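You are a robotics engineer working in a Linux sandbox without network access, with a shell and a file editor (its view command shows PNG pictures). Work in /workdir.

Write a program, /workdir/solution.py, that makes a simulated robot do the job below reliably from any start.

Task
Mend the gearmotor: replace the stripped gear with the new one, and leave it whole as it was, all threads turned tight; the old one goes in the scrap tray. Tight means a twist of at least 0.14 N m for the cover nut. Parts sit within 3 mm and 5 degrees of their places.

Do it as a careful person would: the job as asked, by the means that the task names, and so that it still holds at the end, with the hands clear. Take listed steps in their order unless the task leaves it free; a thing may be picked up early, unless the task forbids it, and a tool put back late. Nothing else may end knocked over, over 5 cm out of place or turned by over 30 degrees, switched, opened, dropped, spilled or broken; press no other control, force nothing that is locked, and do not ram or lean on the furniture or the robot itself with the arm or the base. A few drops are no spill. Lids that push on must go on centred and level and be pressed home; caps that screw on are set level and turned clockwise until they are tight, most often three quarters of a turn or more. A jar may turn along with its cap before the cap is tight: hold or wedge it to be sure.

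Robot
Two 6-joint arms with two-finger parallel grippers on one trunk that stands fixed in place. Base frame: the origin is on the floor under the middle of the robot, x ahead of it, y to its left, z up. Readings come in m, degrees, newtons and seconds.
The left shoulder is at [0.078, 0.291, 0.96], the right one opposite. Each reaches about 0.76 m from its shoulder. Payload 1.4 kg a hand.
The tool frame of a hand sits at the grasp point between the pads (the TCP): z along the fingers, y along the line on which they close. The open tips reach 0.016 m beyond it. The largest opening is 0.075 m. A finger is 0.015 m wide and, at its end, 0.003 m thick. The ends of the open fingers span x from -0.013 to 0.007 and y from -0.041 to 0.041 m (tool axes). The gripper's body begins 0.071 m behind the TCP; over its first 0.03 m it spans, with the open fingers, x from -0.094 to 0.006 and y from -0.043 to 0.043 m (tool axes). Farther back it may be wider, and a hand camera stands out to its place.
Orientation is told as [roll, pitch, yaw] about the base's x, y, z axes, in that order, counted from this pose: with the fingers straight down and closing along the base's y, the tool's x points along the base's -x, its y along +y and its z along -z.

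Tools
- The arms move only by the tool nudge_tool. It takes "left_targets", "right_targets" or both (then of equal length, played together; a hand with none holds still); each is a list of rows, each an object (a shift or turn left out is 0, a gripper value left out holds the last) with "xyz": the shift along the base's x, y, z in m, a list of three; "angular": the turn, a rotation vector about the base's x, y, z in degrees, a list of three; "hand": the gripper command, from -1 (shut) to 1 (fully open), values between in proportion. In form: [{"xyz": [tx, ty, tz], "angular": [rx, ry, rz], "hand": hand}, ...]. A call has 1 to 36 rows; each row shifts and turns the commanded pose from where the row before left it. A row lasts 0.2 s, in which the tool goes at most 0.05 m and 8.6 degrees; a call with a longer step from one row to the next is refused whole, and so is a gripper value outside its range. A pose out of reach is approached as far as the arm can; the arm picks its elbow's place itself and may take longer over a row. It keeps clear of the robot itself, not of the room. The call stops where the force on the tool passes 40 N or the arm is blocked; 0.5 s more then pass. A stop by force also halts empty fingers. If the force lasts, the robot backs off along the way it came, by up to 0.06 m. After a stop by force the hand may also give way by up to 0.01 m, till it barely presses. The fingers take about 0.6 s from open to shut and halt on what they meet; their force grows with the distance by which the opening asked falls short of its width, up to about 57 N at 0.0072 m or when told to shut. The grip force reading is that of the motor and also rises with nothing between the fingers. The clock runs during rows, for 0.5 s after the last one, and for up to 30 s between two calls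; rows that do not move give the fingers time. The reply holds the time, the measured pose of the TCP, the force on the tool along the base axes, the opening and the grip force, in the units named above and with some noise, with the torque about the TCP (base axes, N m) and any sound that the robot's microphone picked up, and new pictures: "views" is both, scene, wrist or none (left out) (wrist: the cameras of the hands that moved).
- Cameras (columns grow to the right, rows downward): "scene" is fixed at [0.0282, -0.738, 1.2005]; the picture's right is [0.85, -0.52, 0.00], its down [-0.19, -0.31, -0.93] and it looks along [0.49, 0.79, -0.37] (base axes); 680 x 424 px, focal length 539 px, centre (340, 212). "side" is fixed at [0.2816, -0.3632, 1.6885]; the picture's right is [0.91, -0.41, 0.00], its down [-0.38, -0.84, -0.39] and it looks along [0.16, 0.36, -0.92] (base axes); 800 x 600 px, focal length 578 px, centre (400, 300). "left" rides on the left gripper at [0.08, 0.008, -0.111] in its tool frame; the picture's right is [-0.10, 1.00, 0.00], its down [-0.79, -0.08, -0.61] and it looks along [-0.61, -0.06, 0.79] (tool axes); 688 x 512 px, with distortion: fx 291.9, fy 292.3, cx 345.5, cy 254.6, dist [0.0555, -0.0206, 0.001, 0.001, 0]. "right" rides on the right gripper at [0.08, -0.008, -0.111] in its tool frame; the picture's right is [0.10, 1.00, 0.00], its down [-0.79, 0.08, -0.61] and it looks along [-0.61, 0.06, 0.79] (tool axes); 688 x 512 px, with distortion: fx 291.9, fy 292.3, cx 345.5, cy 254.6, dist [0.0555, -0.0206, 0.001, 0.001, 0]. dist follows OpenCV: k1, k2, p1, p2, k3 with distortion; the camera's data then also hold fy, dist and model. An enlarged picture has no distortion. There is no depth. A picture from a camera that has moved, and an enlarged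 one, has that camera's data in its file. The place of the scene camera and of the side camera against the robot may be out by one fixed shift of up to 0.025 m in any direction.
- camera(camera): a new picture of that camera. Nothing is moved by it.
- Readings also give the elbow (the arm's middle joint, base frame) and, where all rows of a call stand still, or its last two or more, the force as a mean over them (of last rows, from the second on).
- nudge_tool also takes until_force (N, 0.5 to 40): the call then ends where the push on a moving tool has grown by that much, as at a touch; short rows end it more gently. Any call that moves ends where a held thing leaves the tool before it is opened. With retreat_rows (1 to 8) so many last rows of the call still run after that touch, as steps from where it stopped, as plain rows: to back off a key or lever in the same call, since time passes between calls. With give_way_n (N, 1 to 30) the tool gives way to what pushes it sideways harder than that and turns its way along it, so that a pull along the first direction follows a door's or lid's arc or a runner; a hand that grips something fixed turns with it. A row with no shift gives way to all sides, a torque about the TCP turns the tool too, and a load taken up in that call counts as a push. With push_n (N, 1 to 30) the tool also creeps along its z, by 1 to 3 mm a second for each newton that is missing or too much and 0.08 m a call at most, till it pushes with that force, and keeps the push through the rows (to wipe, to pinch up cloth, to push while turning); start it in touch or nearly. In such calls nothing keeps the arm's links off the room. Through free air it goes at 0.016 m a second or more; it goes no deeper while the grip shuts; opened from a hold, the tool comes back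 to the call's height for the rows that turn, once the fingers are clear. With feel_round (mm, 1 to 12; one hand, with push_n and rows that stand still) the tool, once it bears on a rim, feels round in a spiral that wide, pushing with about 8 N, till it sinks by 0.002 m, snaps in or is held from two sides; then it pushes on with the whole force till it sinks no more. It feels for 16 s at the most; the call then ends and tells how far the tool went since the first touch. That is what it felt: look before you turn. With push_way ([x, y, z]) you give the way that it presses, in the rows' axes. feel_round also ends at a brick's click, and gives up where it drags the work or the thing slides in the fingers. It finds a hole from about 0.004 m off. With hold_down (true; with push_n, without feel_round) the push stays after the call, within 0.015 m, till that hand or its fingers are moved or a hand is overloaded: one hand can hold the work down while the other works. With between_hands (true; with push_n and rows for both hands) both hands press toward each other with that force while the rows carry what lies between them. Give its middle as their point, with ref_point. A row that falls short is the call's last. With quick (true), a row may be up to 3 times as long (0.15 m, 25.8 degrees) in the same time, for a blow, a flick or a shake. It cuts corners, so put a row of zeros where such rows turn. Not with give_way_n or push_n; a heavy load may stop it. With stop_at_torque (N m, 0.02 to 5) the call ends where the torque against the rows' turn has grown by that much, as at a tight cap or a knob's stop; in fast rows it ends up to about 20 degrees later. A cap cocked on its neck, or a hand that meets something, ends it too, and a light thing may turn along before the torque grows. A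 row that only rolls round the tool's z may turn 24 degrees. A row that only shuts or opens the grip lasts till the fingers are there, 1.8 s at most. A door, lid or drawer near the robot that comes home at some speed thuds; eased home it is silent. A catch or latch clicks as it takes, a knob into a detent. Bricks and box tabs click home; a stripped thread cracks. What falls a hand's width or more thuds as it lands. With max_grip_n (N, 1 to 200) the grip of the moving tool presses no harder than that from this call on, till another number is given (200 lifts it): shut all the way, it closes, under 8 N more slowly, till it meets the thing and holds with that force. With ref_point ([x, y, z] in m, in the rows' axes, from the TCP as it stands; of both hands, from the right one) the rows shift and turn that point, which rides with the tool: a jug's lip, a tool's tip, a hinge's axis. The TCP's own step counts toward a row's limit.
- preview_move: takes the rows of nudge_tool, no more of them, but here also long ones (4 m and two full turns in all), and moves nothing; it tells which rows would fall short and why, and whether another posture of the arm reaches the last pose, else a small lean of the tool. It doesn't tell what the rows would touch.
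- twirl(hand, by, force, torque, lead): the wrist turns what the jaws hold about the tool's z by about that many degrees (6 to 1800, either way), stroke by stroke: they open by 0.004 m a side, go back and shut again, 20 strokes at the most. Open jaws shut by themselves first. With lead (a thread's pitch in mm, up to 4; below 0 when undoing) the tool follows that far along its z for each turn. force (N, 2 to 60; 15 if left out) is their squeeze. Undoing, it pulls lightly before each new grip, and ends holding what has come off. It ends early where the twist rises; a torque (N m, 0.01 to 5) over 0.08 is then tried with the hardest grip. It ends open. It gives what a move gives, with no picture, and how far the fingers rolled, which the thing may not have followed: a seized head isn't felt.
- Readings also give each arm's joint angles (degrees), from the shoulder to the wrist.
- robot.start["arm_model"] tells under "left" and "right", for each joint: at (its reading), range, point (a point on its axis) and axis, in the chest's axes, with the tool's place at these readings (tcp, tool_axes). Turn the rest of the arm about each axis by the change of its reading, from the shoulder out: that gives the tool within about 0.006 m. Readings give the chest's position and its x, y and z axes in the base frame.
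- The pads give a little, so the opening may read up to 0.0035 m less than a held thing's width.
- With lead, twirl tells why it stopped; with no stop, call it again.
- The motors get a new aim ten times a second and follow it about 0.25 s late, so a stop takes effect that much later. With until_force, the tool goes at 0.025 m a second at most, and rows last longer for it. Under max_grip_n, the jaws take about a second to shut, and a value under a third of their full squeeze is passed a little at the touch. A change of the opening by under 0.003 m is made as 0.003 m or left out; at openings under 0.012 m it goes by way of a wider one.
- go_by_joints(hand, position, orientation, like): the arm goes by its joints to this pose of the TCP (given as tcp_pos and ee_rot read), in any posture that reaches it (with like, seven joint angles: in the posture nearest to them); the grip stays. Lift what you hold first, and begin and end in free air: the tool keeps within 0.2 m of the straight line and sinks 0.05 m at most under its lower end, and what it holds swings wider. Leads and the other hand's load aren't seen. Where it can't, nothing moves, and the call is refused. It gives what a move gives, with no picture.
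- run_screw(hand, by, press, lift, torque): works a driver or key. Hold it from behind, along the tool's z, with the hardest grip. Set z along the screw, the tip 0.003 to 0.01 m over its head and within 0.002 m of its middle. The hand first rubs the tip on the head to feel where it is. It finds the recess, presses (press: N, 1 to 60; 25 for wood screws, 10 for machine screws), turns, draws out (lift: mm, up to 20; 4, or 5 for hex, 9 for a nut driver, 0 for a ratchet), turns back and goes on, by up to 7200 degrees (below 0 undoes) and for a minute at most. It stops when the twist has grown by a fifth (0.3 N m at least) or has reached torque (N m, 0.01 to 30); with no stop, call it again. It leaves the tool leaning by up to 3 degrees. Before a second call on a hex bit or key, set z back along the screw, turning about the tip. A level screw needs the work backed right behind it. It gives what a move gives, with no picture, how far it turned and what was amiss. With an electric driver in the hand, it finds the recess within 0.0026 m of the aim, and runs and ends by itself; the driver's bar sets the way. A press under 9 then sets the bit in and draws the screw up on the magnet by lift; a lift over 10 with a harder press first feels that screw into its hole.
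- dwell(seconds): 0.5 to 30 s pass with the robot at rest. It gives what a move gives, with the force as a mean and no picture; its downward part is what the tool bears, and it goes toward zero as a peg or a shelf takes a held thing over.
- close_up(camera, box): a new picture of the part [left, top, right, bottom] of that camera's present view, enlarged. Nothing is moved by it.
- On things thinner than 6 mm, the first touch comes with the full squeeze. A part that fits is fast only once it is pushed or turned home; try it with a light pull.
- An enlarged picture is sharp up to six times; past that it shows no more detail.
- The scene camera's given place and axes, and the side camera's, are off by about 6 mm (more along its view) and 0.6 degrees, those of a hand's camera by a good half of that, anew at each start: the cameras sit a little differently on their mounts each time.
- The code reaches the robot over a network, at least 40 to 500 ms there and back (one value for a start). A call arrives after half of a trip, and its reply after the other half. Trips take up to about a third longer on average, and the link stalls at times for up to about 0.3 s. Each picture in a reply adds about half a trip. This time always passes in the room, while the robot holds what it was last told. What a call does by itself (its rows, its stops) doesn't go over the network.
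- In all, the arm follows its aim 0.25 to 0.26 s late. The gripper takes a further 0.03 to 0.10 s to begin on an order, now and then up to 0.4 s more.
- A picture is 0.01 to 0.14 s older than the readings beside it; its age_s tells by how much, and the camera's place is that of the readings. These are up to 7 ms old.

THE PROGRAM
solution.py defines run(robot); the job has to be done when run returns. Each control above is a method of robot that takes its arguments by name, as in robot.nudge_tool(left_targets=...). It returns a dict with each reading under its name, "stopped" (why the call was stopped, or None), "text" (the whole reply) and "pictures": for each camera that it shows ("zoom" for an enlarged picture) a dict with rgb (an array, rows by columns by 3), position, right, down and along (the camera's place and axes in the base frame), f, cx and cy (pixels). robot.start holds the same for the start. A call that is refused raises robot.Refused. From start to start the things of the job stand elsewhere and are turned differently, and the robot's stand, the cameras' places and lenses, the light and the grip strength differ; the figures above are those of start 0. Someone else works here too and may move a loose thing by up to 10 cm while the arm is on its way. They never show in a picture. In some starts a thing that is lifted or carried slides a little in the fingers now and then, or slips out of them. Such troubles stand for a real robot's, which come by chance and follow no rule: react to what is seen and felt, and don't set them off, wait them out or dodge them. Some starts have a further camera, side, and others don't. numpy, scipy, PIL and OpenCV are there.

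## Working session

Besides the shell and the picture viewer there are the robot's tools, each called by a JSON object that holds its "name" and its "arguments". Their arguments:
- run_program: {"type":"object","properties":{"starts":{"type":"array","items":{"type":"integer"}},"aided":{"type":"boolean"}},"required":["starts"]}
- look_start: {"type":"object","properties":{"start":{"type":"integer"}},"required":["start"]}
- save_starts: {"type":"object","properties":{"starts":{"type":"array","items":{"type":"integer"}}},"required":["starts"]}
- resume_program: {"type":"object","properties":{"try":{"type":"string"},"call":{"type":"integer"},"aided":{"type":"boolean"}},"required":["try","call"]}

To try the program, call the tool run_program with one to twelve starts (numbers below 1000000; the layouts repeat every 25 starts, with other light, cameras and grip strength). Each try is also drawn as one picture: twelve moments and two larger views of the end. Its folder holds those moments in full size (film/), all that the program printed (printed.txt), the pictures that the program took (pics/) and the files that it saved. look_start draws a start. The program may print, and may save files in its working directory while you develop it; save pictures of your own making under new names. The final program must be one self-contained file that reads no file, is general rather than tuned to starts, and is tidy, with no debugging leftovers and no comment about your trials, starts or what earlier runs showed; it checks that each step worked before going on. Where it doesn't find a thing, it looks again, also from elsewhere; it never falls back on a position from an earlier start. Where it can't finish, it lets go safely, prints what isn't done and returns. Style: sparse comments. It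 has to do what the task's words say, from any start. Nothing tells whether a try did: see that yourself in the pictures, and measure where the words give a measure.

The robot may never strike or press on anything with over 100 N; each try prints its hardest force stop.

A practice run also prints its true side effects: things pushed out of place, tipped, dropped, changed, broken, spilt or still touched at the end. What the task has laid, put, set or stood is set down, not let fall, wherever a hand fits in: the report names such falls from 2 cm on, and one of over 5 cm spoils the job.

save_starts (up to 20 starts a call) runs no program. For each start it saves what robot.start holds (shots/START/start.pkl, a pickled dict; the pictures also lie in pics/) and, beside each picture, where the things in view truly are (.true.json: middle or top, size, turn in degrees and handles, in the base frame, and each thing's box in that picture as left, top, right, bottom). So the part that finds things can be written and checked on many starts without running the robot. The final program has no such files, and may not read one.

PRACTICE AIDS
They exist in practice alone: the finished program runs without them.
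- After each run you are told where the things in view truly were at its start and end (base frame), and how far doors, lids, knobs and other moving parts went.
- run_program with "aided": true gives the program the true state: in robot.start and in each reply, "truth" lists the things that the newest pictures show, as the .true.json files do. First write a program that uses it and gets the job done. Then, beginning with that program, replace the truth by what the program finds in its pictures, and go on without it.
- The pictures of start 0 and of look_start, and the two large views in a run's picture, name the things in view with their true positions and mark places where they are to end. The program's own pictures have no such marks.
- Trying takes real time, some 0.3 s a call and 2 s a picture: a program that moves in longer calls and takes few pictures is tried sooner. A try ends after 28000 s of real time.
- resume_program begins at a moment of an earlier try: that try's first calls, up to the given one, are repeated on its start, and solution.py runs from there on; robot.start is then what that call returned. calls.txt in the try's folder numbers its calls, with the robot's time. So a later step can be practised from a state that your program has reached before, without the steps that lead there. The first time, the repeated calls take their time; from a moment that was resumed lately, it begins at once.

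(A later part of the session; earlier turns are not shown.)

```bash
cd /workdir; ls; ls dev; wc -l dev/geo.py dev/kin.py dev/parts.py dev/arm.py dev/scene.py dev/hands.py dev/job.py; cat dev/geo.py dev/kin.py
```

```text
dev
pics
runs
shots
solution.py
start0
__pycache__
arm.py
ba0.py
build.py
cal1.py
cal2.py
cal4.py
cal5.py
cal6.py
cal_f.py
cal_f2.py
cal_f3.py
dbg.py
exp1.py
exp10.py
exp11.py
exp12.py
exp13.py
exp14.py
exp15.py
exp16.py
exp17.py
exp18.py
exp19.py
exp2.py
exp3.py
exp4.py
exp5.py
exp6.py
exp7.py
exp8.py
exp9.py
full.py
geo.py
hands.py
job.py
keep.py
kin.py
lg.sh
mont.py
old
parts.py
refine.py
scene.py
snap
t_age.py
t_anch.py
t_cal.py
t_cal2.py
t_f.py
t_find.py
t_find2.py
t_flip.py
t_fric.py
t_gold.py
t_held.py
t_hold2.py
t_kin.py
t_lean.py
t_look.py
t_met.py
t_ov.py
t_plan.py
t_plan2.py
t_rad.py
t_res.py
t_res2.py
t_res3.py
t_res4.py
t_s.py
t_s2.py
t_s3.py
t_sag.py
t_sag2.py
t_seat.py
t_sh.py
t_sight.py
t_sight2.py
t_spot.py
t_step.py
t_step2.py
t_step3.py
t_step4.py
t_tray.py
use.sh
  373 dev/geo.py
   50 dev/kin.py
  114 dev/parts.py
  246 dev/arm.py
  233 dev/scene.py
  426 dev/hands.py
  337 dev/job.py
 1779 total
"""Mend the gearmotor. Lengths are in mm and angles in degrees unless they go to the robot."""
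import functools
import itertools
import operator

import cv2
import numpy as np
from scipy.ndimage import gaussian_filter1d
from scipy.optimize import least_squares
from scipy.spatial import ConvexHull
from scipy.spatial.transform import Rotation

# ---------------------------------------------------------------- geometry

X, Y, Z = np.eye(3)
DOWN = np.diag([-1.0, 1.0, -1.0])
norm = np.linalg.norm
rank = operator.itemgetter(0)


def unit(v):
    return v / np.maximum(norm(v, axis=-1, keepdims=True), 1e-12)


def rot(vector):
    return cv2.Rodrigues(np.radians(np.asarray(vector, float)))[0]


def turn_of(R):
    return Rotation.from_matrix(R).as_rotvec(degrees=True)


def pose(p=(0, 0, 0), R=np.eye(3)):
    T = np.eye(4)
    T[:3, :3], T[:3, 3] = R, p
    return T


def inv(T):
    return pose(-T[:3, :3].T @ T[:3, 3], T[:3, :3].T)


def apply(T, points):
    return np.asarray(points, float) @ T[:3, :3].T + T[:3, 3]


def shifted(T, by):
    return pose(T[:3, 3] + by, T[:3, :3])


def twist(d):
    return pose(d[:3], rot(d[3:]))


def untwist(T):
    return np.r_[T[:3, 3], turn_of(T[:3, :3])]


def pose_spread(spread, pivot):
    """The covariance of a twist about the origin, given that of a twist about a pivot."""
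    move = np.eye(6)
    move[:3, 3:] = np.radians(np.cross(np.eye(3), pivot))
    return move @ spread @ move.T


def angle_between(a, b):
    return np.degrees(np.arccos(np.clip(unit(a) @ unit(b), -1, 1)))


def swing(a, b):
    """The shortest rotation that takes direction a to direction b."""
    axis = np.cross(a, b)
    if norm(axis) < 1e-9:
        axis = np.cross(a, X if abs(a[0]) < 0.9 else Y)
    return rot(unit(axis) * angle_between(a, b))


def on_level(eye, rays, height):
    """Where rays of a camera meet a level plane."""
    rays = rays @ eye[:3, :3].T
    return eye[:3, 3] + rays * (height - eye[2, 3]) / np.minimum(rays[..., 2:], -0.05)


def yaw_of(direction):
    return np.degrees(np.arctan2(direction[1], direction[0]))


def wrap(angle):
    return (angle + 180) % 360 - 180


class Hull:
    """A convex solid. Creases are tracked only where it is marked as sharp."""

    def __init__(self, points, stuff, sharp=False, tracked=True):
        self.points, self.stuff, self.sharp, self.tracked = np.array(points, float), stuff, sharp, tracked
        hull = ConvexHull(self.points)
        self.planes, face = np.unique(hull.equations.round(5) + 0.0, axis=0, return_inverse=True)
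        face = face.ravel()
        self.edges = np.array([(*np.delete(hull.simplices[i], k), face[i], face[j])
                               for i, near in enumerate(hull.neighbors) for k, j in enumerate(near) if face[i] < face[j]])
        self.centre = (self.points.min(0) + self.points.max(0)) / 2
        self.reach = norm(self.points - self.centre, axis=1).max()

    def distance(self, points):
        return (points @ self.planes[:, :3].T + self.planes[:, 3]).max(-1)

    def hit(self, eye, rays):
        rate = rays @ self.planes[:, :3].T
        t = -(self.planes[:, :3] @ eye + self.planes[:, 3]) / np.where(np.abs(rate) < 1e-12, 1e-12, rate)
        enter = np.where(rate < 0, t, -np.inf).max(1)
        leave = np.where(rate >= 0, t, np.inf).min(1)
        return np.where((enter < leave) & (enter > 0), enter, np.inf)

    def rim(self):
        ends = self.points[self.edges[:, :2]]
        return np.vstack([self.points] + [line_samples(a, b, 4.0)[0] for a, b in ends])

    def outline(self, eye, step):
        facing = self.planes[:, :3] @ eye + self.planes[:, 3] > 0
        for a, b, f, g in self.edges:
            if facing[f] != facing[g] or (self.sharp and facing[f]):
                yield line_samples(self.points[a], self.points[b], step) + (facing[f] == facing[g],)


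class Round:
    """An upright cylinder."""

    def __init__(self, u, v, radius, low, high, stuff, tracked=True, samples=10):
        self.xy, self.radius, self.low, self.high = np.array([u, v], float), radius, low, high
        self.stuff, self.tracked, self.samples = stuff, tracked, samples
        self.centre = np.array([u, v, (low + high) / 2])
        self.reach = np.hypot(radius, (high - low) / 2)

    def distance(self, points):
        out = norm(points[..., :2] - self.xy, axis=-1) - self.radius
        up = np.maximum(self.low - points[..., 2], points[..., 2] - self.high)
        return np.minimum(np.maximum(out, up), 0) + np.hypot(np.maximum(out, 0), np.maximum(up, 0))

    def hit(self, eye, rays):
        o = eye[:2] - self.xy
        a, b = (rays[:, :2] ** 2).sum(1) + 1e-12, rays[:, :2] @ o
        square = b * b - a * (o @ o - self.radius ** 2)
        root = np.sqrt(np.maximum(square, 0))
        caps = (np.array([[self.low], [self.high]]) - eye[2]) / np.where(np.abs(rays[:, 2]) < 1e-12, 1e-12, rays[:, 2])
        enter, leave = np.maximum((-b - root) / a, caps.min(0)), np.minimum((-b + root) / a, caps.max(0))
        return np.where((square > 0) & (enter < leave) & (enter > 0), enter, np.inf)

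    def rim(self):
        a = np.linspace(0, 2 * np.pi, int(2 * self.radius) + 4, endpoint=False)
        ring = self.xy + self.radius * np.c_[np.cos(a), np.sin(a)]
        return np.vstack([np.c_[ring, np.full(len(a), z)] for z in (self.high, self.low)[:1 + (self.high > self.low + 1)]])

    def outline(self, eye, step):
        o = eye[:2] - self.xy
        count = max(self.samples, int(2 * np.pi * self.radius / step))
        a = (np.arange(count) + 0.5) * 2 * np.pi / count
        out = np.c_[np.cos(a), np.sin(a)]
        side = out @ o > self.radius
        for z, cap in ((self.high, eye[2] > self.high), (self.low, eye[2] < self.low)):
            ring = np.c_[self.xy + self.radius * out, np.full(count, z)]
            along = np.c_[-out[:, 1], out[:, 0], np.zeros(count)]
            yield ring[side != cap], along[side != cap], False
            if cap:
                yield ring[side], along[side], True
        if norm(o) > self.radius:
            for sign in (-1, 1):
                a = np.arctan2(o[1], o[0]) + sign * np.arccos(self.radius / norm(o))
                xy = self.xy + self.radius * np.array([np.cos(a), np.sin(a)])
                yield line_samples(np.r_[xy, self.low], np.r_[xy, self.high], step) + (False,)


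def line_samples(a, b, step):
    count = int(norm(b - a) / step)
    share = (np.arange(count)[:, None] + 0.5) / max(count, 1)
    return a + share * (b - a), np.tile(unit(b - a), (count, 1))


def block(us, vs, zs, stuff, chamfer=0.0, tracked=True):
    corners = np.array(list(itertools.product(us, vs, zs)), float)
    inward = np.sign(corners.mean(0) - corners)
    if chamfer:
        corners = np.vstack([corners + chamfer * inward * (1 - axis) for axis in np.eye(3)])
    return Hull(corners, stuff, sharp=not chamfer, tracked=tracked)


def cast(bodies, eye, rays):
    """Distance to, and stuff of, the first solid that each unit ray meets. A body is (solids, pose)."""
    depth, stuff = np.full(len(rays), np.inf), np.full(len(rays), MAT)
    for solids, T in bodies:
        o, d = apply(inv(T), eye), rays @ T[:3, :3]
        for solid in solids:
            to = solid.centre - o
            near = np.flatnonzero(to @ to - (d @ to) ** 2 < solid.reach ** 2)
            if len(near):
                t = solid.hit(o, d[near])
                nearer = t < depth[near]
                depth[near[nearer]], stuff[near[nearer]] = t[nearer], solid.stuff
    return depth, stuff


# ---------------------------------------------------------------- pictures

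MAT, STEEL, BLUE, BRASS, BLACK, BROWN, WHITE, RED, SHADE, HIDDEN = range(10)
# Red-green and blue-yellow chroma and darkness of each stuff.
LOOKS = np.array([[-0.26, 0.0, 0], [-0.01, 0.0, 0], [-0.18, 0.40, 0], [0.06, -0.32, 0], [0.0, 0.0, 0.25],
                  [0.13, -0.20, 0], [0.0, -0.02, 0], [0.70, -0.35, 0], [np.nan, np.nan, 0.15], [0.0, 0.0, 0.25]])
MAT_COLOUR = np.array([47.0, 100.0, 77.0])
# The range of those three measures on the loose parts.
RANGES = {STEEL: [(-0.08, 0.05), (-0.07, 0.08), (-2, -0.84)], WHITE: [(-0.07, 0.05), (-0.09, 0.06), (-2, -1.02)],
          BLACK: [(-0.10, 0.06), (-0.08, 0.10), (-0.92, 0)], BLUE: [(-0.35, 0.0), (0.18, 1), (-2, 0)],
          BRASS: [(-0.08, 0.22), (-1, -0.15), (-2, 0)], BROWN: [(0.03, 0.26), (-0.35, -0.10), (-2, 0)],
          RED: [(0.35, 2), (-1, 0), (-2, 0)]}


class View:
    """A picture without distortion, with its camera's pose as the robot reads it."""

    def __init__(self, picture, gain=1.0):
        self.rgb = np.ascontiguousarray(picture['rgb'])
        self.f, self.c = float(picture['f']), np.array([picture['cx'], picture['cy']], float) - 0.5
        self.size = np.array(self.rgb.shape[1::-1])
        if picture.get('dist') is not None:
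            K = np.array([[self.f, 0, self.c[0]], [0, picture['fy'], self.c[1]], [0, 0, 1]])
            self.f *= 1.045
            flat = np.array([[self.f, 0, self.c[0]], [0, self.f, self.c[1]], [0, 0, 1]])
            self.rgb = cv2.undistort(self.rgb, K, np.array(picture['dist'], float), None, flat)
        axes = np.array([picture['right'], picture['down'], picture['along']], float).T
        self.T = pose(1000 * np.array(picture['position']), Rotation.from_matrix(axes).as_matrix())
        self.gain, self.image = gain, (self.rgb * gain).astype(np.float32)

    def balance(self):
        """Even out brightness and colour cast by the green mat, if enough of it shows."""
        mat = self.mat()
        if mat.mean() > 0.08:
            gain = MAT_COLOUR / np.median(self.image[mat], 0)
            self.gain, self.image = self.gain * gain, (self.image * gain).astype(np.float32)

    def mat(self):
        tint = looks(cv2.blur(self.image, (3, 3)))
        return (tint[..., 0] < -0.115) & (np.abs(tint[..., 1]) < 0.1)

    def likeness(self, stuff):
        """How well each pixel's colour suits a stuff (0..1)."""
        tint, (low, high) = looks(cv2.blur(self.image, (3, 3))), np.array(RANGES[stuff], np.float32).T
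        return np.clip(0.7 + np.minimum(tint - low, high - tint).min(-1) / 0.04, 0, 1)

    def project(self, points):
        return self.f * points[..., :2] / np.maximum(points[..., 2:], 1.0) + self.c

    def rays(self, pixels):
        pixels = np.asarray(pixels, float)
        return unit(np.concatenate([(pixels - self.c) / self.f, np.ones(pixels.shape[:-1] + (1,))], -1))

    def inside(self, pixels, margin=0):
        return ((pixels >= margin) & (pixels <= self.size - 1 - margin)).all(-1)

    def sample(self, pixels, image=None):
        pixels = pixels.astype(np.float32)
        return cv2.remap(self.image if image is None else image, pixels[..., 0], pixels[..., 1], cv2.INTER_LINEAR,
                         borderMode=cv2.BORDER_REPLICATE)


def looks(rgb):
    total = rgb.sum(-1) + 12
    r, g, b = np.moveaxis(rgb, -1, 0) / total
    return np.stack([r - g, b - (r + g) / 2, -0.17 * np.log(total)], -1)


class Edges:
    """The visible edges of a body in a view, with the picture's colours across each of them."""

    def __init__(self, view, solids, T, others, spacing, span, creases=True):
        eye = inv(T)[:3, 3]
        step = spacing * max(60.0, min(s.distance(eye) for s in solids)) / view.f
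        pieces = [(p, d, np.full(len(p), crease)) for s in solids if s.tracked
                  for p, d, crease in s.outline(eye, step) if creases or not crease]
        points, along, crease = (np.concatenate(column) for column in zip(*pieces))
        seen = apply(T, points)
        pixel = view.project(seen)
        tangent = unit(view.project(apply(T, points + 0.1 * along)) - pixel)
        normal = tangent[:, ::-1] * [1, -1]
        keep = np.flatnonzero(view.inside(pixel, 4) & (seen[:, 2] > 20))
        bodies = [(solids, T)] + others(T)
        aside = np.array([0, -1, 1, -3, 3])[:, None, None] * max(1.5, view.f / 400)
        depth, stuff = cast(bodies, np.zeros(3), view.rays(pixel[keep] + aside * normal[keep]).reshape(-1, 3))
        depth, stuff = depth.reshape(5, -1), stuff.reshape(5, -1)
        good = (depth[0] > norm(seen[keep], axis=1) - 0.5) & (stuff != HIDDEN).all(0)
        keep = keep[good]
        self.view, self.points, self.pixel, self.normal = view, points[keep], pixel[keep], normal[keep]
        self.sides, self.crease = stuff[1:3, good], crease[keep]
        self.offsets = np.arange(-span, span + 0.01, 0.5 if span < 10 else 1.0)
        self.colours = np.zeros((0, len(self.offsets), 3))
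        if len(keep):
            across = self.pixel[:, None] + self.offsets[:, None] * self.normal[:, None]
            self.colours = np.mean([view.sample(across + k * tangent[keep, None]) for k in (-1.5, 0, 1.5)], 0)

    def offset(self, T):
        return ((self.view.project(apply(T, self.points)) - self.pixel) * self.normal).sum(1)

    def rates(self, T):
        """Pixels across each edge per unit of a twist in the body's frame."""
        seen = apply(T, self.points)
        lean = (self.normal * seen[:, :2]).sum(1) / seen[:, 2]
        pull = (np.c_[self.normal, -lean] * self.view.f / seen[:, 2:]) @ T[:3, :3]
        return np.c_[pull, np.radians(np.cross(self.points, pull))]

    def strength(self):
        """How much each offset looks like the expected edge (0..1), and the place of the peak near it."""
        per_pixel = 1 / (self.offsets[1] - self.offsets[0])
        slope = norm(gaussian_filter1d(self.colours, 0.7 * per_pixel, axis=1, order=1, mode='nearest'), axis=2)
        left, right = np.roll(slope, 1, 1), np.roll(slope, -1, 1)
        peak = (slope > left) & (slope >= right)
        peak[:, [0, -1]] = False
        place = self.offsets + 0.5 * (right - left) / np.maximum(2 * slope - left - right, 1e-6) / per_pixel
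        change = 3.6 * per_pixel * gaussian_filter1d(looks(self.colours), 1.3 * per_pixel, axis=1, order=1, mode='nearest')
        expected = np.nan_to_num(LOOKS[self.sides[1]] - LOOKS[self.sides[0]])
        size = norm(expected, axis=1)
        match = np.einsum('ijk,ik->ij', change, expected) / np.maximum(size, 0.1)[:, None] ** 2
        contrast = np.clip(slope * per_pixel / (0.07 * self.colours.mean(2) + 3), 0, 1)
        typed = np.clip(1.6 * match, 0, 1) * np.sqrt(contrast)
        return peak * np.where(size[:, None] > 0.1, typed, 0.5 * contrast), np.where(peak, place, self.offsets)


def search(edges, T, spread, rng):
    """The twist within the spread (a covariance) that lays most edges onto edges in the picture."""
    strength, _ = edges.strength()
    rates, rows = edges.rates(T), np.arange(len(strength))
    root = np.linalg.cholesky(spread + 1e-9 * np.eye(6))
    rates = (rates @ root).astype(np.float32)
    best, width = np.zeros((1, 6)), 1.0
    reach = np.sqrt((rates ** 2).sum(1)).mean()
    for blur in np.geomspace(max(1.5, 0.35 * reach), 1.0, 6):
        score = np.log(0.15 + np.minimum(1, 2.5 * blur * gaussian_filter1d(strength, blur, axis=1, mode='constant')))
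        tries = np.vstack([best, best[rng.integers(len(best), size=1200)] + width * rng.standard_normal((1200, 6))])
        column = np.clip(np.rint(tries.astype(np.float32) @ rates.T - edges.offsets[0]), 0, len(edges.offsets) - 1)
        total = score[rows, column.astype(int)].mean(1) - 0.004 * (tries ** 2).sum(1)
        best, width = tries[np.argsort(-total)[:25]], min(0.6 * width, 1.2 * blur / reach)
    return root @ best[0]


def settle(edges, T, prior, spread, scales):
    """Refine the body's pose in the camera. Returns it, its information and the shares of edges that were met,
    among those across its x and across its y."""
    data = [(e, *e.strength()) for e in edges if len(e.points)]
    for scale in scales:
        info = np.linalg.inv(spread + 1e-9 * np.eye(6))
        pull, hits, count = -info @ untwist(inv(prior) @ T), np.zeros(2), np.full(2, 1.5)
        for e, strength, place in data:
            miss = place - e.offset(T)[:, None]
            vote = strength * np.exp(-0.5 * (miss / scale) ** 2)
            rows, best = np.arange(len(vote)), vote.argmax(1)
            e.miss, e.weight = miss[rows, best], vote[rows, best] / (0.1 + vote.sum(1))
            rates = e.rates(T)
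            info = info + rates.T @ (rates * e.weight[:, None]) / 4
            pull = pull + rates.T @ (e.weight * e.miss) / 4
            across = unit(rates[:, :2]) ** 2
            hits, count = hits + (vote[rows, best] > 0.15) @ across, count + across.sum(0)
        T = T @ twist(np.linalg.solve(info, pull))
    return T, info, hits / count


def track(views, solids, prior, spread, others=lambda T: [], rough=True):
    """Fit a body to views from one camera pose. Given its pose, others() lists the bodies round it."""
    T, view = prior, views[0]
    if rough:
        edges = Edges(view, solids, T, others, 9, 45, creases=False)
        if len(edges.points) < 12:
            return prior, np.linalg.inv(spread + 1e-9 * np.eye(6)), np.zeros(2)
        T = T @ twist(search(edges, T, spread, np.random.default_rng(0)))
        T, _, _ = settle([Edges(view, solids, T, others, 6, 9)], T, prior, spread, [3, 3, 2, 2, 1.5, 1.5])
    T, _, _ = settle([Edges(v, solids, T, others, 5, 7) for v in views], T, prior, spread, [2.5, 2, 1.5, 1.2, 1, 1])
    return settle([Edges(v, solids, T, others, 4, 4) for v in views], T, prior, spread, [1, 0.8, 0.8, 0.8])
from geo import *
# ---------------------------------------------------------------- kinematics


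class Chain:
    """One arm's links. Angles: azimuth, shoulder, elbow, wrist pitch, wrist tilt, roll."""

    def __init__(self, start, side):
        model = start['arm_model'][side]
        point = 1000 * (np.array(model['point']) + start['chest position'])
        tcp = 1000 * (np.array(model['tcp']) + start['chest position'])
        tool = np.array(model['tool_axes'])
        self.base = np.r_[point[0, :2], point[1, 2]]
        self.shoulder = norm(point[1] - self.base)
        self.upper, self.fore = norm(point[3] - point[1]), norm(point[4] - point[3])
        self.drop = norm(np.cross(point[4] - point[5], model['axis'][5]))
        self.wrist = np.array([tool[0] @ (point[6] - tcp), 0, tool[2] @ (point[5] - tcp)])
        self.bend = model['at'][3] - angle_between(point[3] - point[1], point[4] - point[3])
        self.limits = np.array(model['range'], float)[[0, 1, 3, 4, 5, 6]]
        if model['axis'][0][2] < 0:
            self.limits[0] = -self.limits[0, ::-1]

    def joints(self, T, elbow=0.0):
        """Joint angles for a tool pose. If it is too far off, the elbow stays bent by the given angle."""
        wrist = apply(T, self.wrist) - self.base
        azimuth = np.arctan2(wrist[1], wrist[0])
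        out = np.array([np.cos(azimuth), np.sin(azimuth), 0])
        across, z = np.array([-out[1], out[0], 0]), T[:3, 2]
        pitch = np.arctan2(z @ out, z[2]) % (2 * np.pi)
        r = wrist @ out - self.shoulder - self.drop * np.sin(pitch)
        h = wrist[2] - self.drop * np.cos(pitch)
        span = np.hypot(r, h)
        bend = np.arccos(np.clip((span ** 2 - self.upper ** 2 - self.fore ** 2) / (2 * self.upper * self.fore), -1, 1))
        bend = max(bend, np.radians(elbow - self.bend))
        lean = np.arctan2(r, h) - np.arctan2(self.fore * np.sin(bend), self.upper + self.fore * np.cos(bend))
        hinge = np.cos(pitch) * out - np.sin(pitch) * Z
        roll = np.arctan2(-T[:3, 1] @ hinge, T[:3, 0] @ hinge)
        q = np.degrees([azimuth, lean, bend, pitch - lean - bend, np.arcsin(np.clip(z @ across, -1, 1)), roll])
        return q + [0, 0, self.bend, -self.bend, 90, 0]

    def frames(self, q):
        """The tool pose for joint angles, with a point and the direction of each joint's axis."""
        links = [(self.base, Z, q[0]), (self.shoulder * X, Y, q[1]), (self.upper * Z, Y, q[2] - self.bend),
                 (self.fore * Z, Y, q[3] + self.bend), (self.drop * Z, -X, q[4] - 90), (0 * Z, Z, q[5])]
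        T, points, axes = np.eye(4), [], []
        for offset, axis, angle in links:
            T = T @ pose(offset, rot(axis * angle))
            points.append(T[:3, 3])
            axes.append(T[:3, :3] @ axis)
        return T @ pose(-self.wrist), np.array(points), np.array(axes)
```

```bash
cd /workdir; cat dev/parts.py dev/arm.py
```

```text
from kin import *
# ---------------------------------------------------------------- the things
# The motor's frame lies on the bench under its middle: u toward the output gear, v across, z up.

BENCH = 740.0
POST, DECK, POST_TOP, STUD_TOP, COVER_TOP, SHAFT_TOP = 98.0, 51.0, 93.0, 106.7, 99.0, 117.0
THREAD, THREAD_START = 0.8, 4.8
PINS = [(-57.3, 53.0, 68.0), (-31.4, 60.0, 75.0), (-4.9, 67.0, 82.0), (22.5, 74.0, 89.0), (51.3, 81.0, 90.0)]
SHAFT = PINS[4][0]


def frame_solids():
    solids = [block((-130, 130), (-45, 45), (0, 8), STEEL, 1), block((-108, 108), (-26, 26), (46, 51), STEEL, 1),
              Round(-80.4, 0, 5, 51, 58.5, HIDDEN, False)]
    for s in (-1, 1):
        solids += [block((100 * s, 120 * s), (-30, 30), (6, 46), BLUE, 2),
                   block((108 * s, 120 * s), (-30, 30), (46, 51), BLUE, 1.2),
                   Round(POST * s, 0, 5, 51, POST_TOP, STEEL), Round(POST * s, 0, 2.5, POST_TOP, STUD_TOP - 1.5, STEEL)]
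        for t in (-1, 1):
            solids += [block((103 * s, 120 * s), (15 * t, 25 * t), (51, 55), BLACK, 1),
                       Round(114 * s, 20 * t, 2.9, 55.9, 56, STEEL), Round(123 * s, 38 * t, 3.4, 8.8, 9, STEEL)]
    for u, seat, top in PINS:
        solids += [Round(u, 0, 4.1, 51, seat, STEEL), Round(u, 0, 2, seat, top - 0.7, STEEL)]
    return solids


class Part:
    """A loose part. The fingertips hold it at a height above its foot, where its neck is so wide.
    Its entry is the height above its seat at which it meets its pin. A round part that was dropped
    may lie at one of its resting tilts, and is then held across its girth."""

    def __init__(self, name, stuff, solids, home, height, neck, radius, entry=0.0, girth=0.0, rests=()):
        self.name, self.stuff, self.solids, self.home = name, stuff, solids, home
        self.height, self.neck, self.radius, self.entry, self.girth, self.rests = height, neck, radius, entry, girth, rests
        self.points, self.core = np.vstack([solid.rim() for solid in solids]), solids[0].centre
        self.bore = SHAFT * X if name == 'cover' else np.zeros(3)
        self.middle = min(self.core[2] + 2, 17.0)
        self.seated, self.T, self.last, self.berth = home is not None, None, None, None
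        self.rise, self.square, self.dropped, self.fallen, self.decoys = 0.0, True, False, False, []

    @property
    def width(self):
        return self.girth if self.fallen else self.neck

    @property
    def at_home(self):
        return self.seated and self.rise < 0.28 * self.entry

    def lyings(self, point):
        """The poses other than upright in which it might lie on a point."""
        for tilt in (17, *self.rests * self.dropped) if self.rests else ():
            for azimuth in range(0, 360, {17: 60, 180: 360}.get(tilt, 30)):
                T = pose(point, rot(rot(Z * azimuth) @ X * tilt)) @ pose(-self.core)
                yield shifted(T, Z * (point[2] - apply(T, self.points)[:, 2].min()))


def gear(name, stuff, pin, radius, pinion=12.0):
    u, seat, top = PINS[pin]
    metal = stuff in (STEEL, BRASS)
    solids, bore = [Round(0, 0, radius, 0, 4.9, SHADE) if metal else Round(0, 0, radius, 0, 5, stuff)], stuff if metal else SHADE
    if metal:  # only their faces have their own colour, the flanks mirror the mat
        solids += [Round(0, 0, radius, 4.9, 5, stuff, False), Round(0, 0, radius - 0.1, -0.05, 0, stuff, False)]
    solids += [Round(0, 0, 2.2, -0.1, 0, bore, samples=24)]
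    if u == SHAFT:
        solids += [Round(0, 0, 7.1, 5, 11, stuff), Round(0, 0, 3, 11, 35.3, stuff), Round(0, 0, 2.2, 35.9, 36, stuff)]
        return Part(name, stuff, solids, pose([u, 0, seat]), 20, 6, radius, top - seat, 2 * radius - 2, (122,))
    solids += [Round(0, 0, pinion / 2 + 1, 5, 14.9, stuff, False), Round(0, 0, 2.2, 14.9, 15, bore, samples=24)]
    return Part(name, stuff, solids, pose([u, 0, seat]), 6, pinion, radius, top - seat, 2 * radius - 2, (142, 180))


def cover():
    rib = block((-60, 30.1), (-4.1, 4.1), (4, 16), STEEL, 1.2)
    rib.sharp = True
    solids = [block((-108, 108), (-14, 14), (0, 6), STEEL), rib, Round(SHAFT, 0, 8, 6, 11, BRASS),
              Round(SHAFT, 0, 3.5, 10.95, 11.05, SHADE), *(Round(u, 0, 3, 5.95, 6.05, MAT) for u in (-POST, POST))]
    return Part('cover', STEEL, solids, pose([0, 0, POST_TOP]), 7.5, 8, 109, SHAFT_TOP - POST_TOP)


def nut(name, u):
    solids = [Round(0, 0, *sizes, BRASS) for sizes in ((10, 4.4, 12.8), (6, 0, 4.4), (2.5, 12.9, 13), (3.4, -0.1, 0))]
    return Part(name, BRASS, solids, pose([u, 0, COVER_TOP]), 4.5, 20, 10, STUD_TOP - COVER_TOP, 20, (48, 90, 180))


def tray():
    walls = [block((-65, 65), (44 * s, 50 * s), (0, 35), RED) for s in (-1, 1)]
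    walls += [block((59 * s, 65 * s), (-50, 50), (0, 35), RED) for s in (-1, 1)]
    return Part('scrap tray', RED, walls + [block((-65, 65), (-50, 50), (0, 4), RED, tracked=False)], None, 0, 0, 82)


def finger_solids(width, calibrating=False):
    """The gripper in the tool frame, as the hand camera sees it."""
    tip = [(4.5, 0.1, 16), (-5.8, 0.1, 16), (4.5, 1.9, 16), (-5.8, 1.9, 16), (6, 0.1, 14.5), (6, 2.4, 14.5),
           (6, -0.2, -8), (6, 6.4, -8), (-22.1, -0.2, -8), (-22.1, 4, -8)]
    root = [(7, -0.7, -3), (7, 7, -3), (-20, -0.7, -3), (-20, 7, -3), (7, 0, -55), (7, 38, -48), (-92, 0, -55), (-92, 38, -48)]
    solids = [block((-96, 10), (-48, 48), (-150, -53), HIDDEN, tracked=False)]
    for s in (-1, 1):
        solids += [Hull((np.array(tip) + Y * width / 2) * [1, s, 1], BLACK if calibrating else HIDDEN, tracked=calibrating),
                   Hull((np.array(root) + Y * width / 2) * [1, s, 1], HIDDEN, tracked=False)]
    return solids


def hand_clearance(T, opening, points):
    """The least distance of points from the hand at a pose."""
    p = apply(inv(T), points)
    p = p[(norm(p - [-10, 0, -60], axis=1) < 190)]
    if not len(p):
        return 60.0
    beside = np.c_[p[:, 0], np.abs(p[:, 1]) - opening / 2, p[:, 2]]
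    return min(60.0, *(s.distance(beside).min() for s in FINGER), *(s.distance(p).min() for s in HAND))


FINGER = finger_solids(0.0)[-2:]
HAND = [block((-96, 10), (-48, 48), (-240, -53), HIDDEN), block((55, 110), (-30, 30), (-150, -95), HIDDEN)]
HAND_POINTS = np.vstack([solid.points for solid in FINGER + HAND])
from parts import *
# ---------------------------------------------------------------- the arms

TIP = np.array([-1.0, 0.0, 16.0])
FRICTION = np.array([0.145, 0.33, 0.28, 0.28, 0.27, 0.145])  # how far each joint trails its command


class Trouble(Exception):
    """A step went wrong and may be tried again."""


class Lost(Exception):
    """The job can't be finished."""


def hand_turn(heading, pitch):
    """The hand with its camera looking along the heading, and its fingers leaning that way by the pitch."""
    return rot(Z * heading) @ rot(-Y * pitch) @ DOWN


def hand_at(tips, heading, pitch):
    R = hand_turn(heading, pitch)
    return pose(tips - R @ TIP, R)


class Arm:
    """An arm with its camera. It learns, from views of the motor, how far its readings are from the truth."""

    # Joint offsets, base shift, turn of the camera on the hand, and the play in the joints.
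    DOUBT = np.r_[4.0, [2.5] * 5, 30.0, 30.0, 6.0, [0.5] * 3, 0.15, 0.25, 0.25, 0.4, 0.3, 0.3]

    def __init__(self, robot, side):
        self.robot, self.side, self.chain = robot, side, Chain(robot.start, side)
        self.note(robot.start)
        self.command = self.reading.copy()
        self.whole = View(robot.start['pictures'][side])
        self.whole.balance()
        self.camera = inv(self.reading) @ self.whole.T
        self.error, self.doubt, self.fixed_at = np.zeros(18), np.diag(self.DOUBT ** 2), self.q
        self.lead = np.zeros(6)
        self.anchored, self.held, self.hold = False, None, None

    def note(self, reply):
        R = Rotation.from_euler('xyz', reply[self.side + '_ee_rot'], degrees=True).as_matrix()
        self.reading = pose(1000 * np.array(reply[self.side + '_tcp_pos']), R @ DOWN)
        self.q = self.chain.joints(self.reading)
        self.width = 1000 * reply[self.side + '_width']
        self.force = np.array(reply[self.side + '_contact_force'])
        self.torque = np.array(reply[self.side + '_torque'])
        self.reply = reply

    def truth(self, q, error=None):
        e = self.error if error is None else error
        return shifted(self.chain.frames(q + e[:6] + e[12:])[0], e[6:9]) @ pose(R=rot(e[9:12]))

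    def joints_for(self, T):
        e = self.error
        return self.chain.joints(shifted(T @ pose(R=rot(-e[9:12])), -e[6:9]), 29 + e[2]) - e[:6] - e[12:]

    def limits(self, q):
        """The joints' ranges. A stretched arm can't bend its wrist fully."""
        low, high = (self.chain.limits + [0.7, -0.7]).T
        high[3] = np.interp(q[2], (30, 45, 65), (79, 82, high[3]))
        return low, high

    def slack(self, T):
        """Roughly how many degrees the pose is clear of the arm's limits."""
        q = self.joints_for(T)
        low, high = self.limits(q)
        return min((q - low).min(), (high - q).min(), q[2] - 37, 2.5 * (high[3] - q[3]) - 4)

    @property
    def tool(self):
        return self.truth(self.q)

    @property
    def tips(self):
        return apply(self.tool, TIP)

    @property
    def load(self):
        return self.tool @ self.hold

    def eye(self, view=None):
        return self.truth(self.q if view is None else view.q) @ self.camera

    def rates(self, q, frame):
        """How a twist of a seen thing, in its own frame, follows from the arm's errors."""
        def seen(e):
            return inv(self.truth(q, e)) @ frame
        back = inv(seen(self.error))
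        return np.array([untwist(back @ seen(self.error + 0.01 * e)) for e in np.eye(18)]).T / 0.01

    def forget(self, view):
        """The play in the joints changes as they travel."""
        keep = np.r_[np.ones(12), np.full(6, 0.9 * np.exp(-norm(view.q - self.fixed_at) / 60))]
        self.doubt = self.doubt * np.outer(keep, keep) + np.diag((1 - keep ** 2) * self.DOUBT ** 2)
        self.error, self.fixed_at = self.error * keep, view.q

    def spread(self, view, frame):
        """The covariance of a known frame's pose in the view."""
        rates = self.rates(view.q, frame)
        return rates @ self.doubt @ rates.T + np.diag([0.3] * 3 + [0.1] * 3) ** 2

    def learn(self, view, frame, seen, info):
        """Correct the arm's errors, given the pose in the camera of a thing whose frame is known."""
        noise = np.linalg.inv(info) + np.diag([0.03] * 3 + [0.02] * 3) ** 2
        before = self.error.copy()
        for _ in range(3):
            rates = self.rates(view.q, frame)
            gain = self.doubt @ rates.T @ np.linalg.inv(rates @ self.doubt @ rates.T + noise)
            miss = untwist(inv(inv(self.eye(view)) @ frame) @ seen)
            self.error = before + gain @ (miss + rates @ (self.error - before))
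        self.doubt, self.anchored = self.doubt - gain @ rates @ self.doubt, True

    # Moving

    def follow(self, steps, rest=1, **options):
        """One row for each step: a true pose, an opening, or both. The commands lead the joints by their friction."""
        rows, q, longest = [], self.q, 3 if options.get('quick') else 1
        for step in steps:
            T, opening = step if isinstance(step, tuple) else (step, None) if np.ndim(step) else (None, step)
            row = {} if opening is None else {'hand': float(np.clip(opening / 37.5 - 1, -1, 1))}
            if T is None:
                rows.append(row)
                continue
            goal = self.joints_for(T)
            goal = np.clip(goal, *self.limits(goal))
            moves = np.abs(goal - q) > 0.06
            self.lead, q = moves * np.sign(goal - q) * FRICTION, np.where(moves, goal, q)
            T = self.chain.frames(q + self.lead)[0]
            shift, turn = (T[:3, 3] - self.command[:3, 3]) / 1000, turn_of(T[:3, :3] @ self.command[:3, :3].T)
            parts = int(max(norm(shift) / 0.049, norm(turn) / 8.55) / longest) + 1
            rows += [dict(row, xyz=(shift / parts).tolist(), angular=(turn / parts).tolist()) for _ in range(parts)]
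            self.command = T
        rows += [{} for _ in range(rest)]
        for first in range(0, len(rows), 36):
            self.note(self.robot.nudge_tool(**{self.side + '_targets': rows[first:first + 36]}, **options))
            if self.reply['stopped'] or 'as far as the arm can' in self.reply['text']:
                print('   follow:', [l for l in self.reply['text'].split('\n') if not l.startswith('chest') and not (l.startswith(('left_', 'right_')) and len(l) < 75)], 'q', self.q, 'cmd', self.chain.joints(self.command), (self.command - self.reading)[:3, 3])  # dev
                self.command = self.reading.copy()
                raise Trouble(self.reply['stopped'] or f'the {self.side} arm fell short')
        if norm((self.command - self.reading)[:3, 3]) > 30:
            print('   lags:', 'q', self.q, 'cmd', self.chain.joints(self.command), (self.command - self.reading)[:3, 3], self.force)  # dev
            raise Trouble(f'the {self.side} arm is held back')
        if self.held is not None and not self.grips(self.held):
            raise Trouble(f'the {self.held.name} slipped out')

    def grips(self, part):
        return part.width - 3.5 < self.width < part.width + 2.5

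    def open(self, opening):
        """Ease off and open the fingers."""
        self.held, start = None, self.tool
        self.follow([shifted(start, 0.3 * Z), (shifted(start, 0.4 * Z), opening)], rest=2)

    def trim(self, gain=0.3):
        """After a move through free air, take up what the joints lag beyond their friction."""
        command = self.chain.joints(self.command)
        excess = command - self.q - self.lead
        if norm(self.force) < 6:
            self.command = self.chain.frames(command - gain * excess)[0]

    def line(self, start, goal, speed):
        shift, turn = goal[:3, 3] - start[:3, 3], turn_of(goal[:3, :3] @ start[:3, :3].T)
        count = int(max(norm(shift) / (0.2 * speed), norm(turn) / 6)) + 1
        return [pose(start[:3, 3] + shift * s, rot(turn * s) @ start[:3, :3]) for s in np.arange(1, count + 1) / count]

    def sweep(self, start, goal, speed):
        """A path by the joints that keeps the height between that of both ends."""
        q0, q1 = self.joints_for(start), self.joints_for(goal)
        count = int(max(norm(goal[:3, 3] - start[:3, 3]) / (0.2 * speed), np.abs(q1 - q0).max() / 7)) + 1
        steps = []
        for s in np.arange(1, count + 1) / count:
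            s = 0.7 * s + 0.15 * (1 - np.cos(np.pi * s))
            steps.append(self.truth(q0 + s * (q1 - q0)))
            steps[-1][2, 3] = start[2, 3] + s * (goal[2, 3] - start[2, 3])
        return steps

    def go(self, T, speed=60.0, **options):
        self.follow(self.line(self.tool, T, speed), **options)

    def glide(self, T, height=4.0):
        """Steps onto a pose from a little over it. The hand turns about its load or its fingertips meanwhile,
        so that no joint sticks and each takes up its play on the same side every time."""
        goal, at = self.joints_for(T), apply(T, TIP if self.held is None else apply(self.hold, self.held.bore))

        def off(turn, share):
            return pose(at + share * height * Z, rot(share * rot(Z * goal[0]) @ turn)) @ shifted(T, -at)

        def ease(turn):
            return np.abs(self.joints_for(off(turn, 1)) - goal).min() - 9 * (self.slack(off(turn, 1)) < 1)

        turn = max(np.array(list(itertools.product([1.5], (-1.6, -0.8, 0.8, 1.6), (-1.5, 1.5)))), key=ease)
        return [off(turn, share) for share in (1, 1, 0.6, 0.25, 0)]

    def miss(self, T):
        return apply(T, TIP) - self.tips

    def place(self, T, within=1.2, speed=50.0, tries=3):
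        """Move through free air until the fingertips are at the pose."""
        for _ in range(tries):
            steps = self.glide(T)
            self.follow(self.line(self.tool, steps[0], speed) + steps[1:], rest=0)
            self.trim()
            if norm(self.miss(T) * [1, 1, 0.7]) < within:
                break

    # Seeing

    def steady(self):
        """Wait till the arm has stopped swinging."""
        for _ in range(4):
            before = self.reading
            self.follow([])
            if norm((self.reading - before)[:3, 3]) < 1.0:
                return

    def look(self, centre=None, zoom=1.0):
        """A view from the hand, enlarged round a point of the room if one is given."""
        if centre is None:
            self.steady()
            view = self.whole = View(self.robot.camera(camera=self.side)['pictures'][self.side], self.whole.gain)
            view.balance()
        else:
            half = self.whole.size / zoom / 2
            middle = np.clip(self.whole.project(apply(inv(self.eye()), centre)), half, self.whole.size - half)
            box = [int(round(x)) for x in np.r_[middle - half, middle + half]]
            view = View(self.robot.close_up(camera=self.side, box=box)['pictures']['zoom'], self.whole.gain)
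        view.q, view.width = self.q, self.width
        return view

    def in_view(self, view, but=None):
        """The hand and its load as bodies in the camera's frame."""
        bodies = [(finger_solids(view.width), inv(self.camera))]
        return bodies + ([(self.held.solids, inv(self.camera) @ self.hold)] if self.held not in (None, but) else [])

    def calibrate(self, views):
        """Find the open fingertips in enlarged views, and with them the camera's true place on the hand."""
        solids, along = finger_solids(views[0].width, True), np.r_[6 * self.camera[:3, 2], 0, 0, 0]
        spread = np.diag([3.5] * 3 + [0.01] * 3) ** 2 + np.outer(along, along)
        fits = [track([view], solids, inv(self.camera), spread) for view in views]
        T, _, best = max(fits, key=lambda fit: fit[2].mean())
        clear = [view for view, fit in zip(views, fits) if fit[2].mean() > best.mean() - 0.08]
        self.camera = inv(track(clear, solids, T, spread, rough=False)[0])
        return best.mean() > 0.65
```

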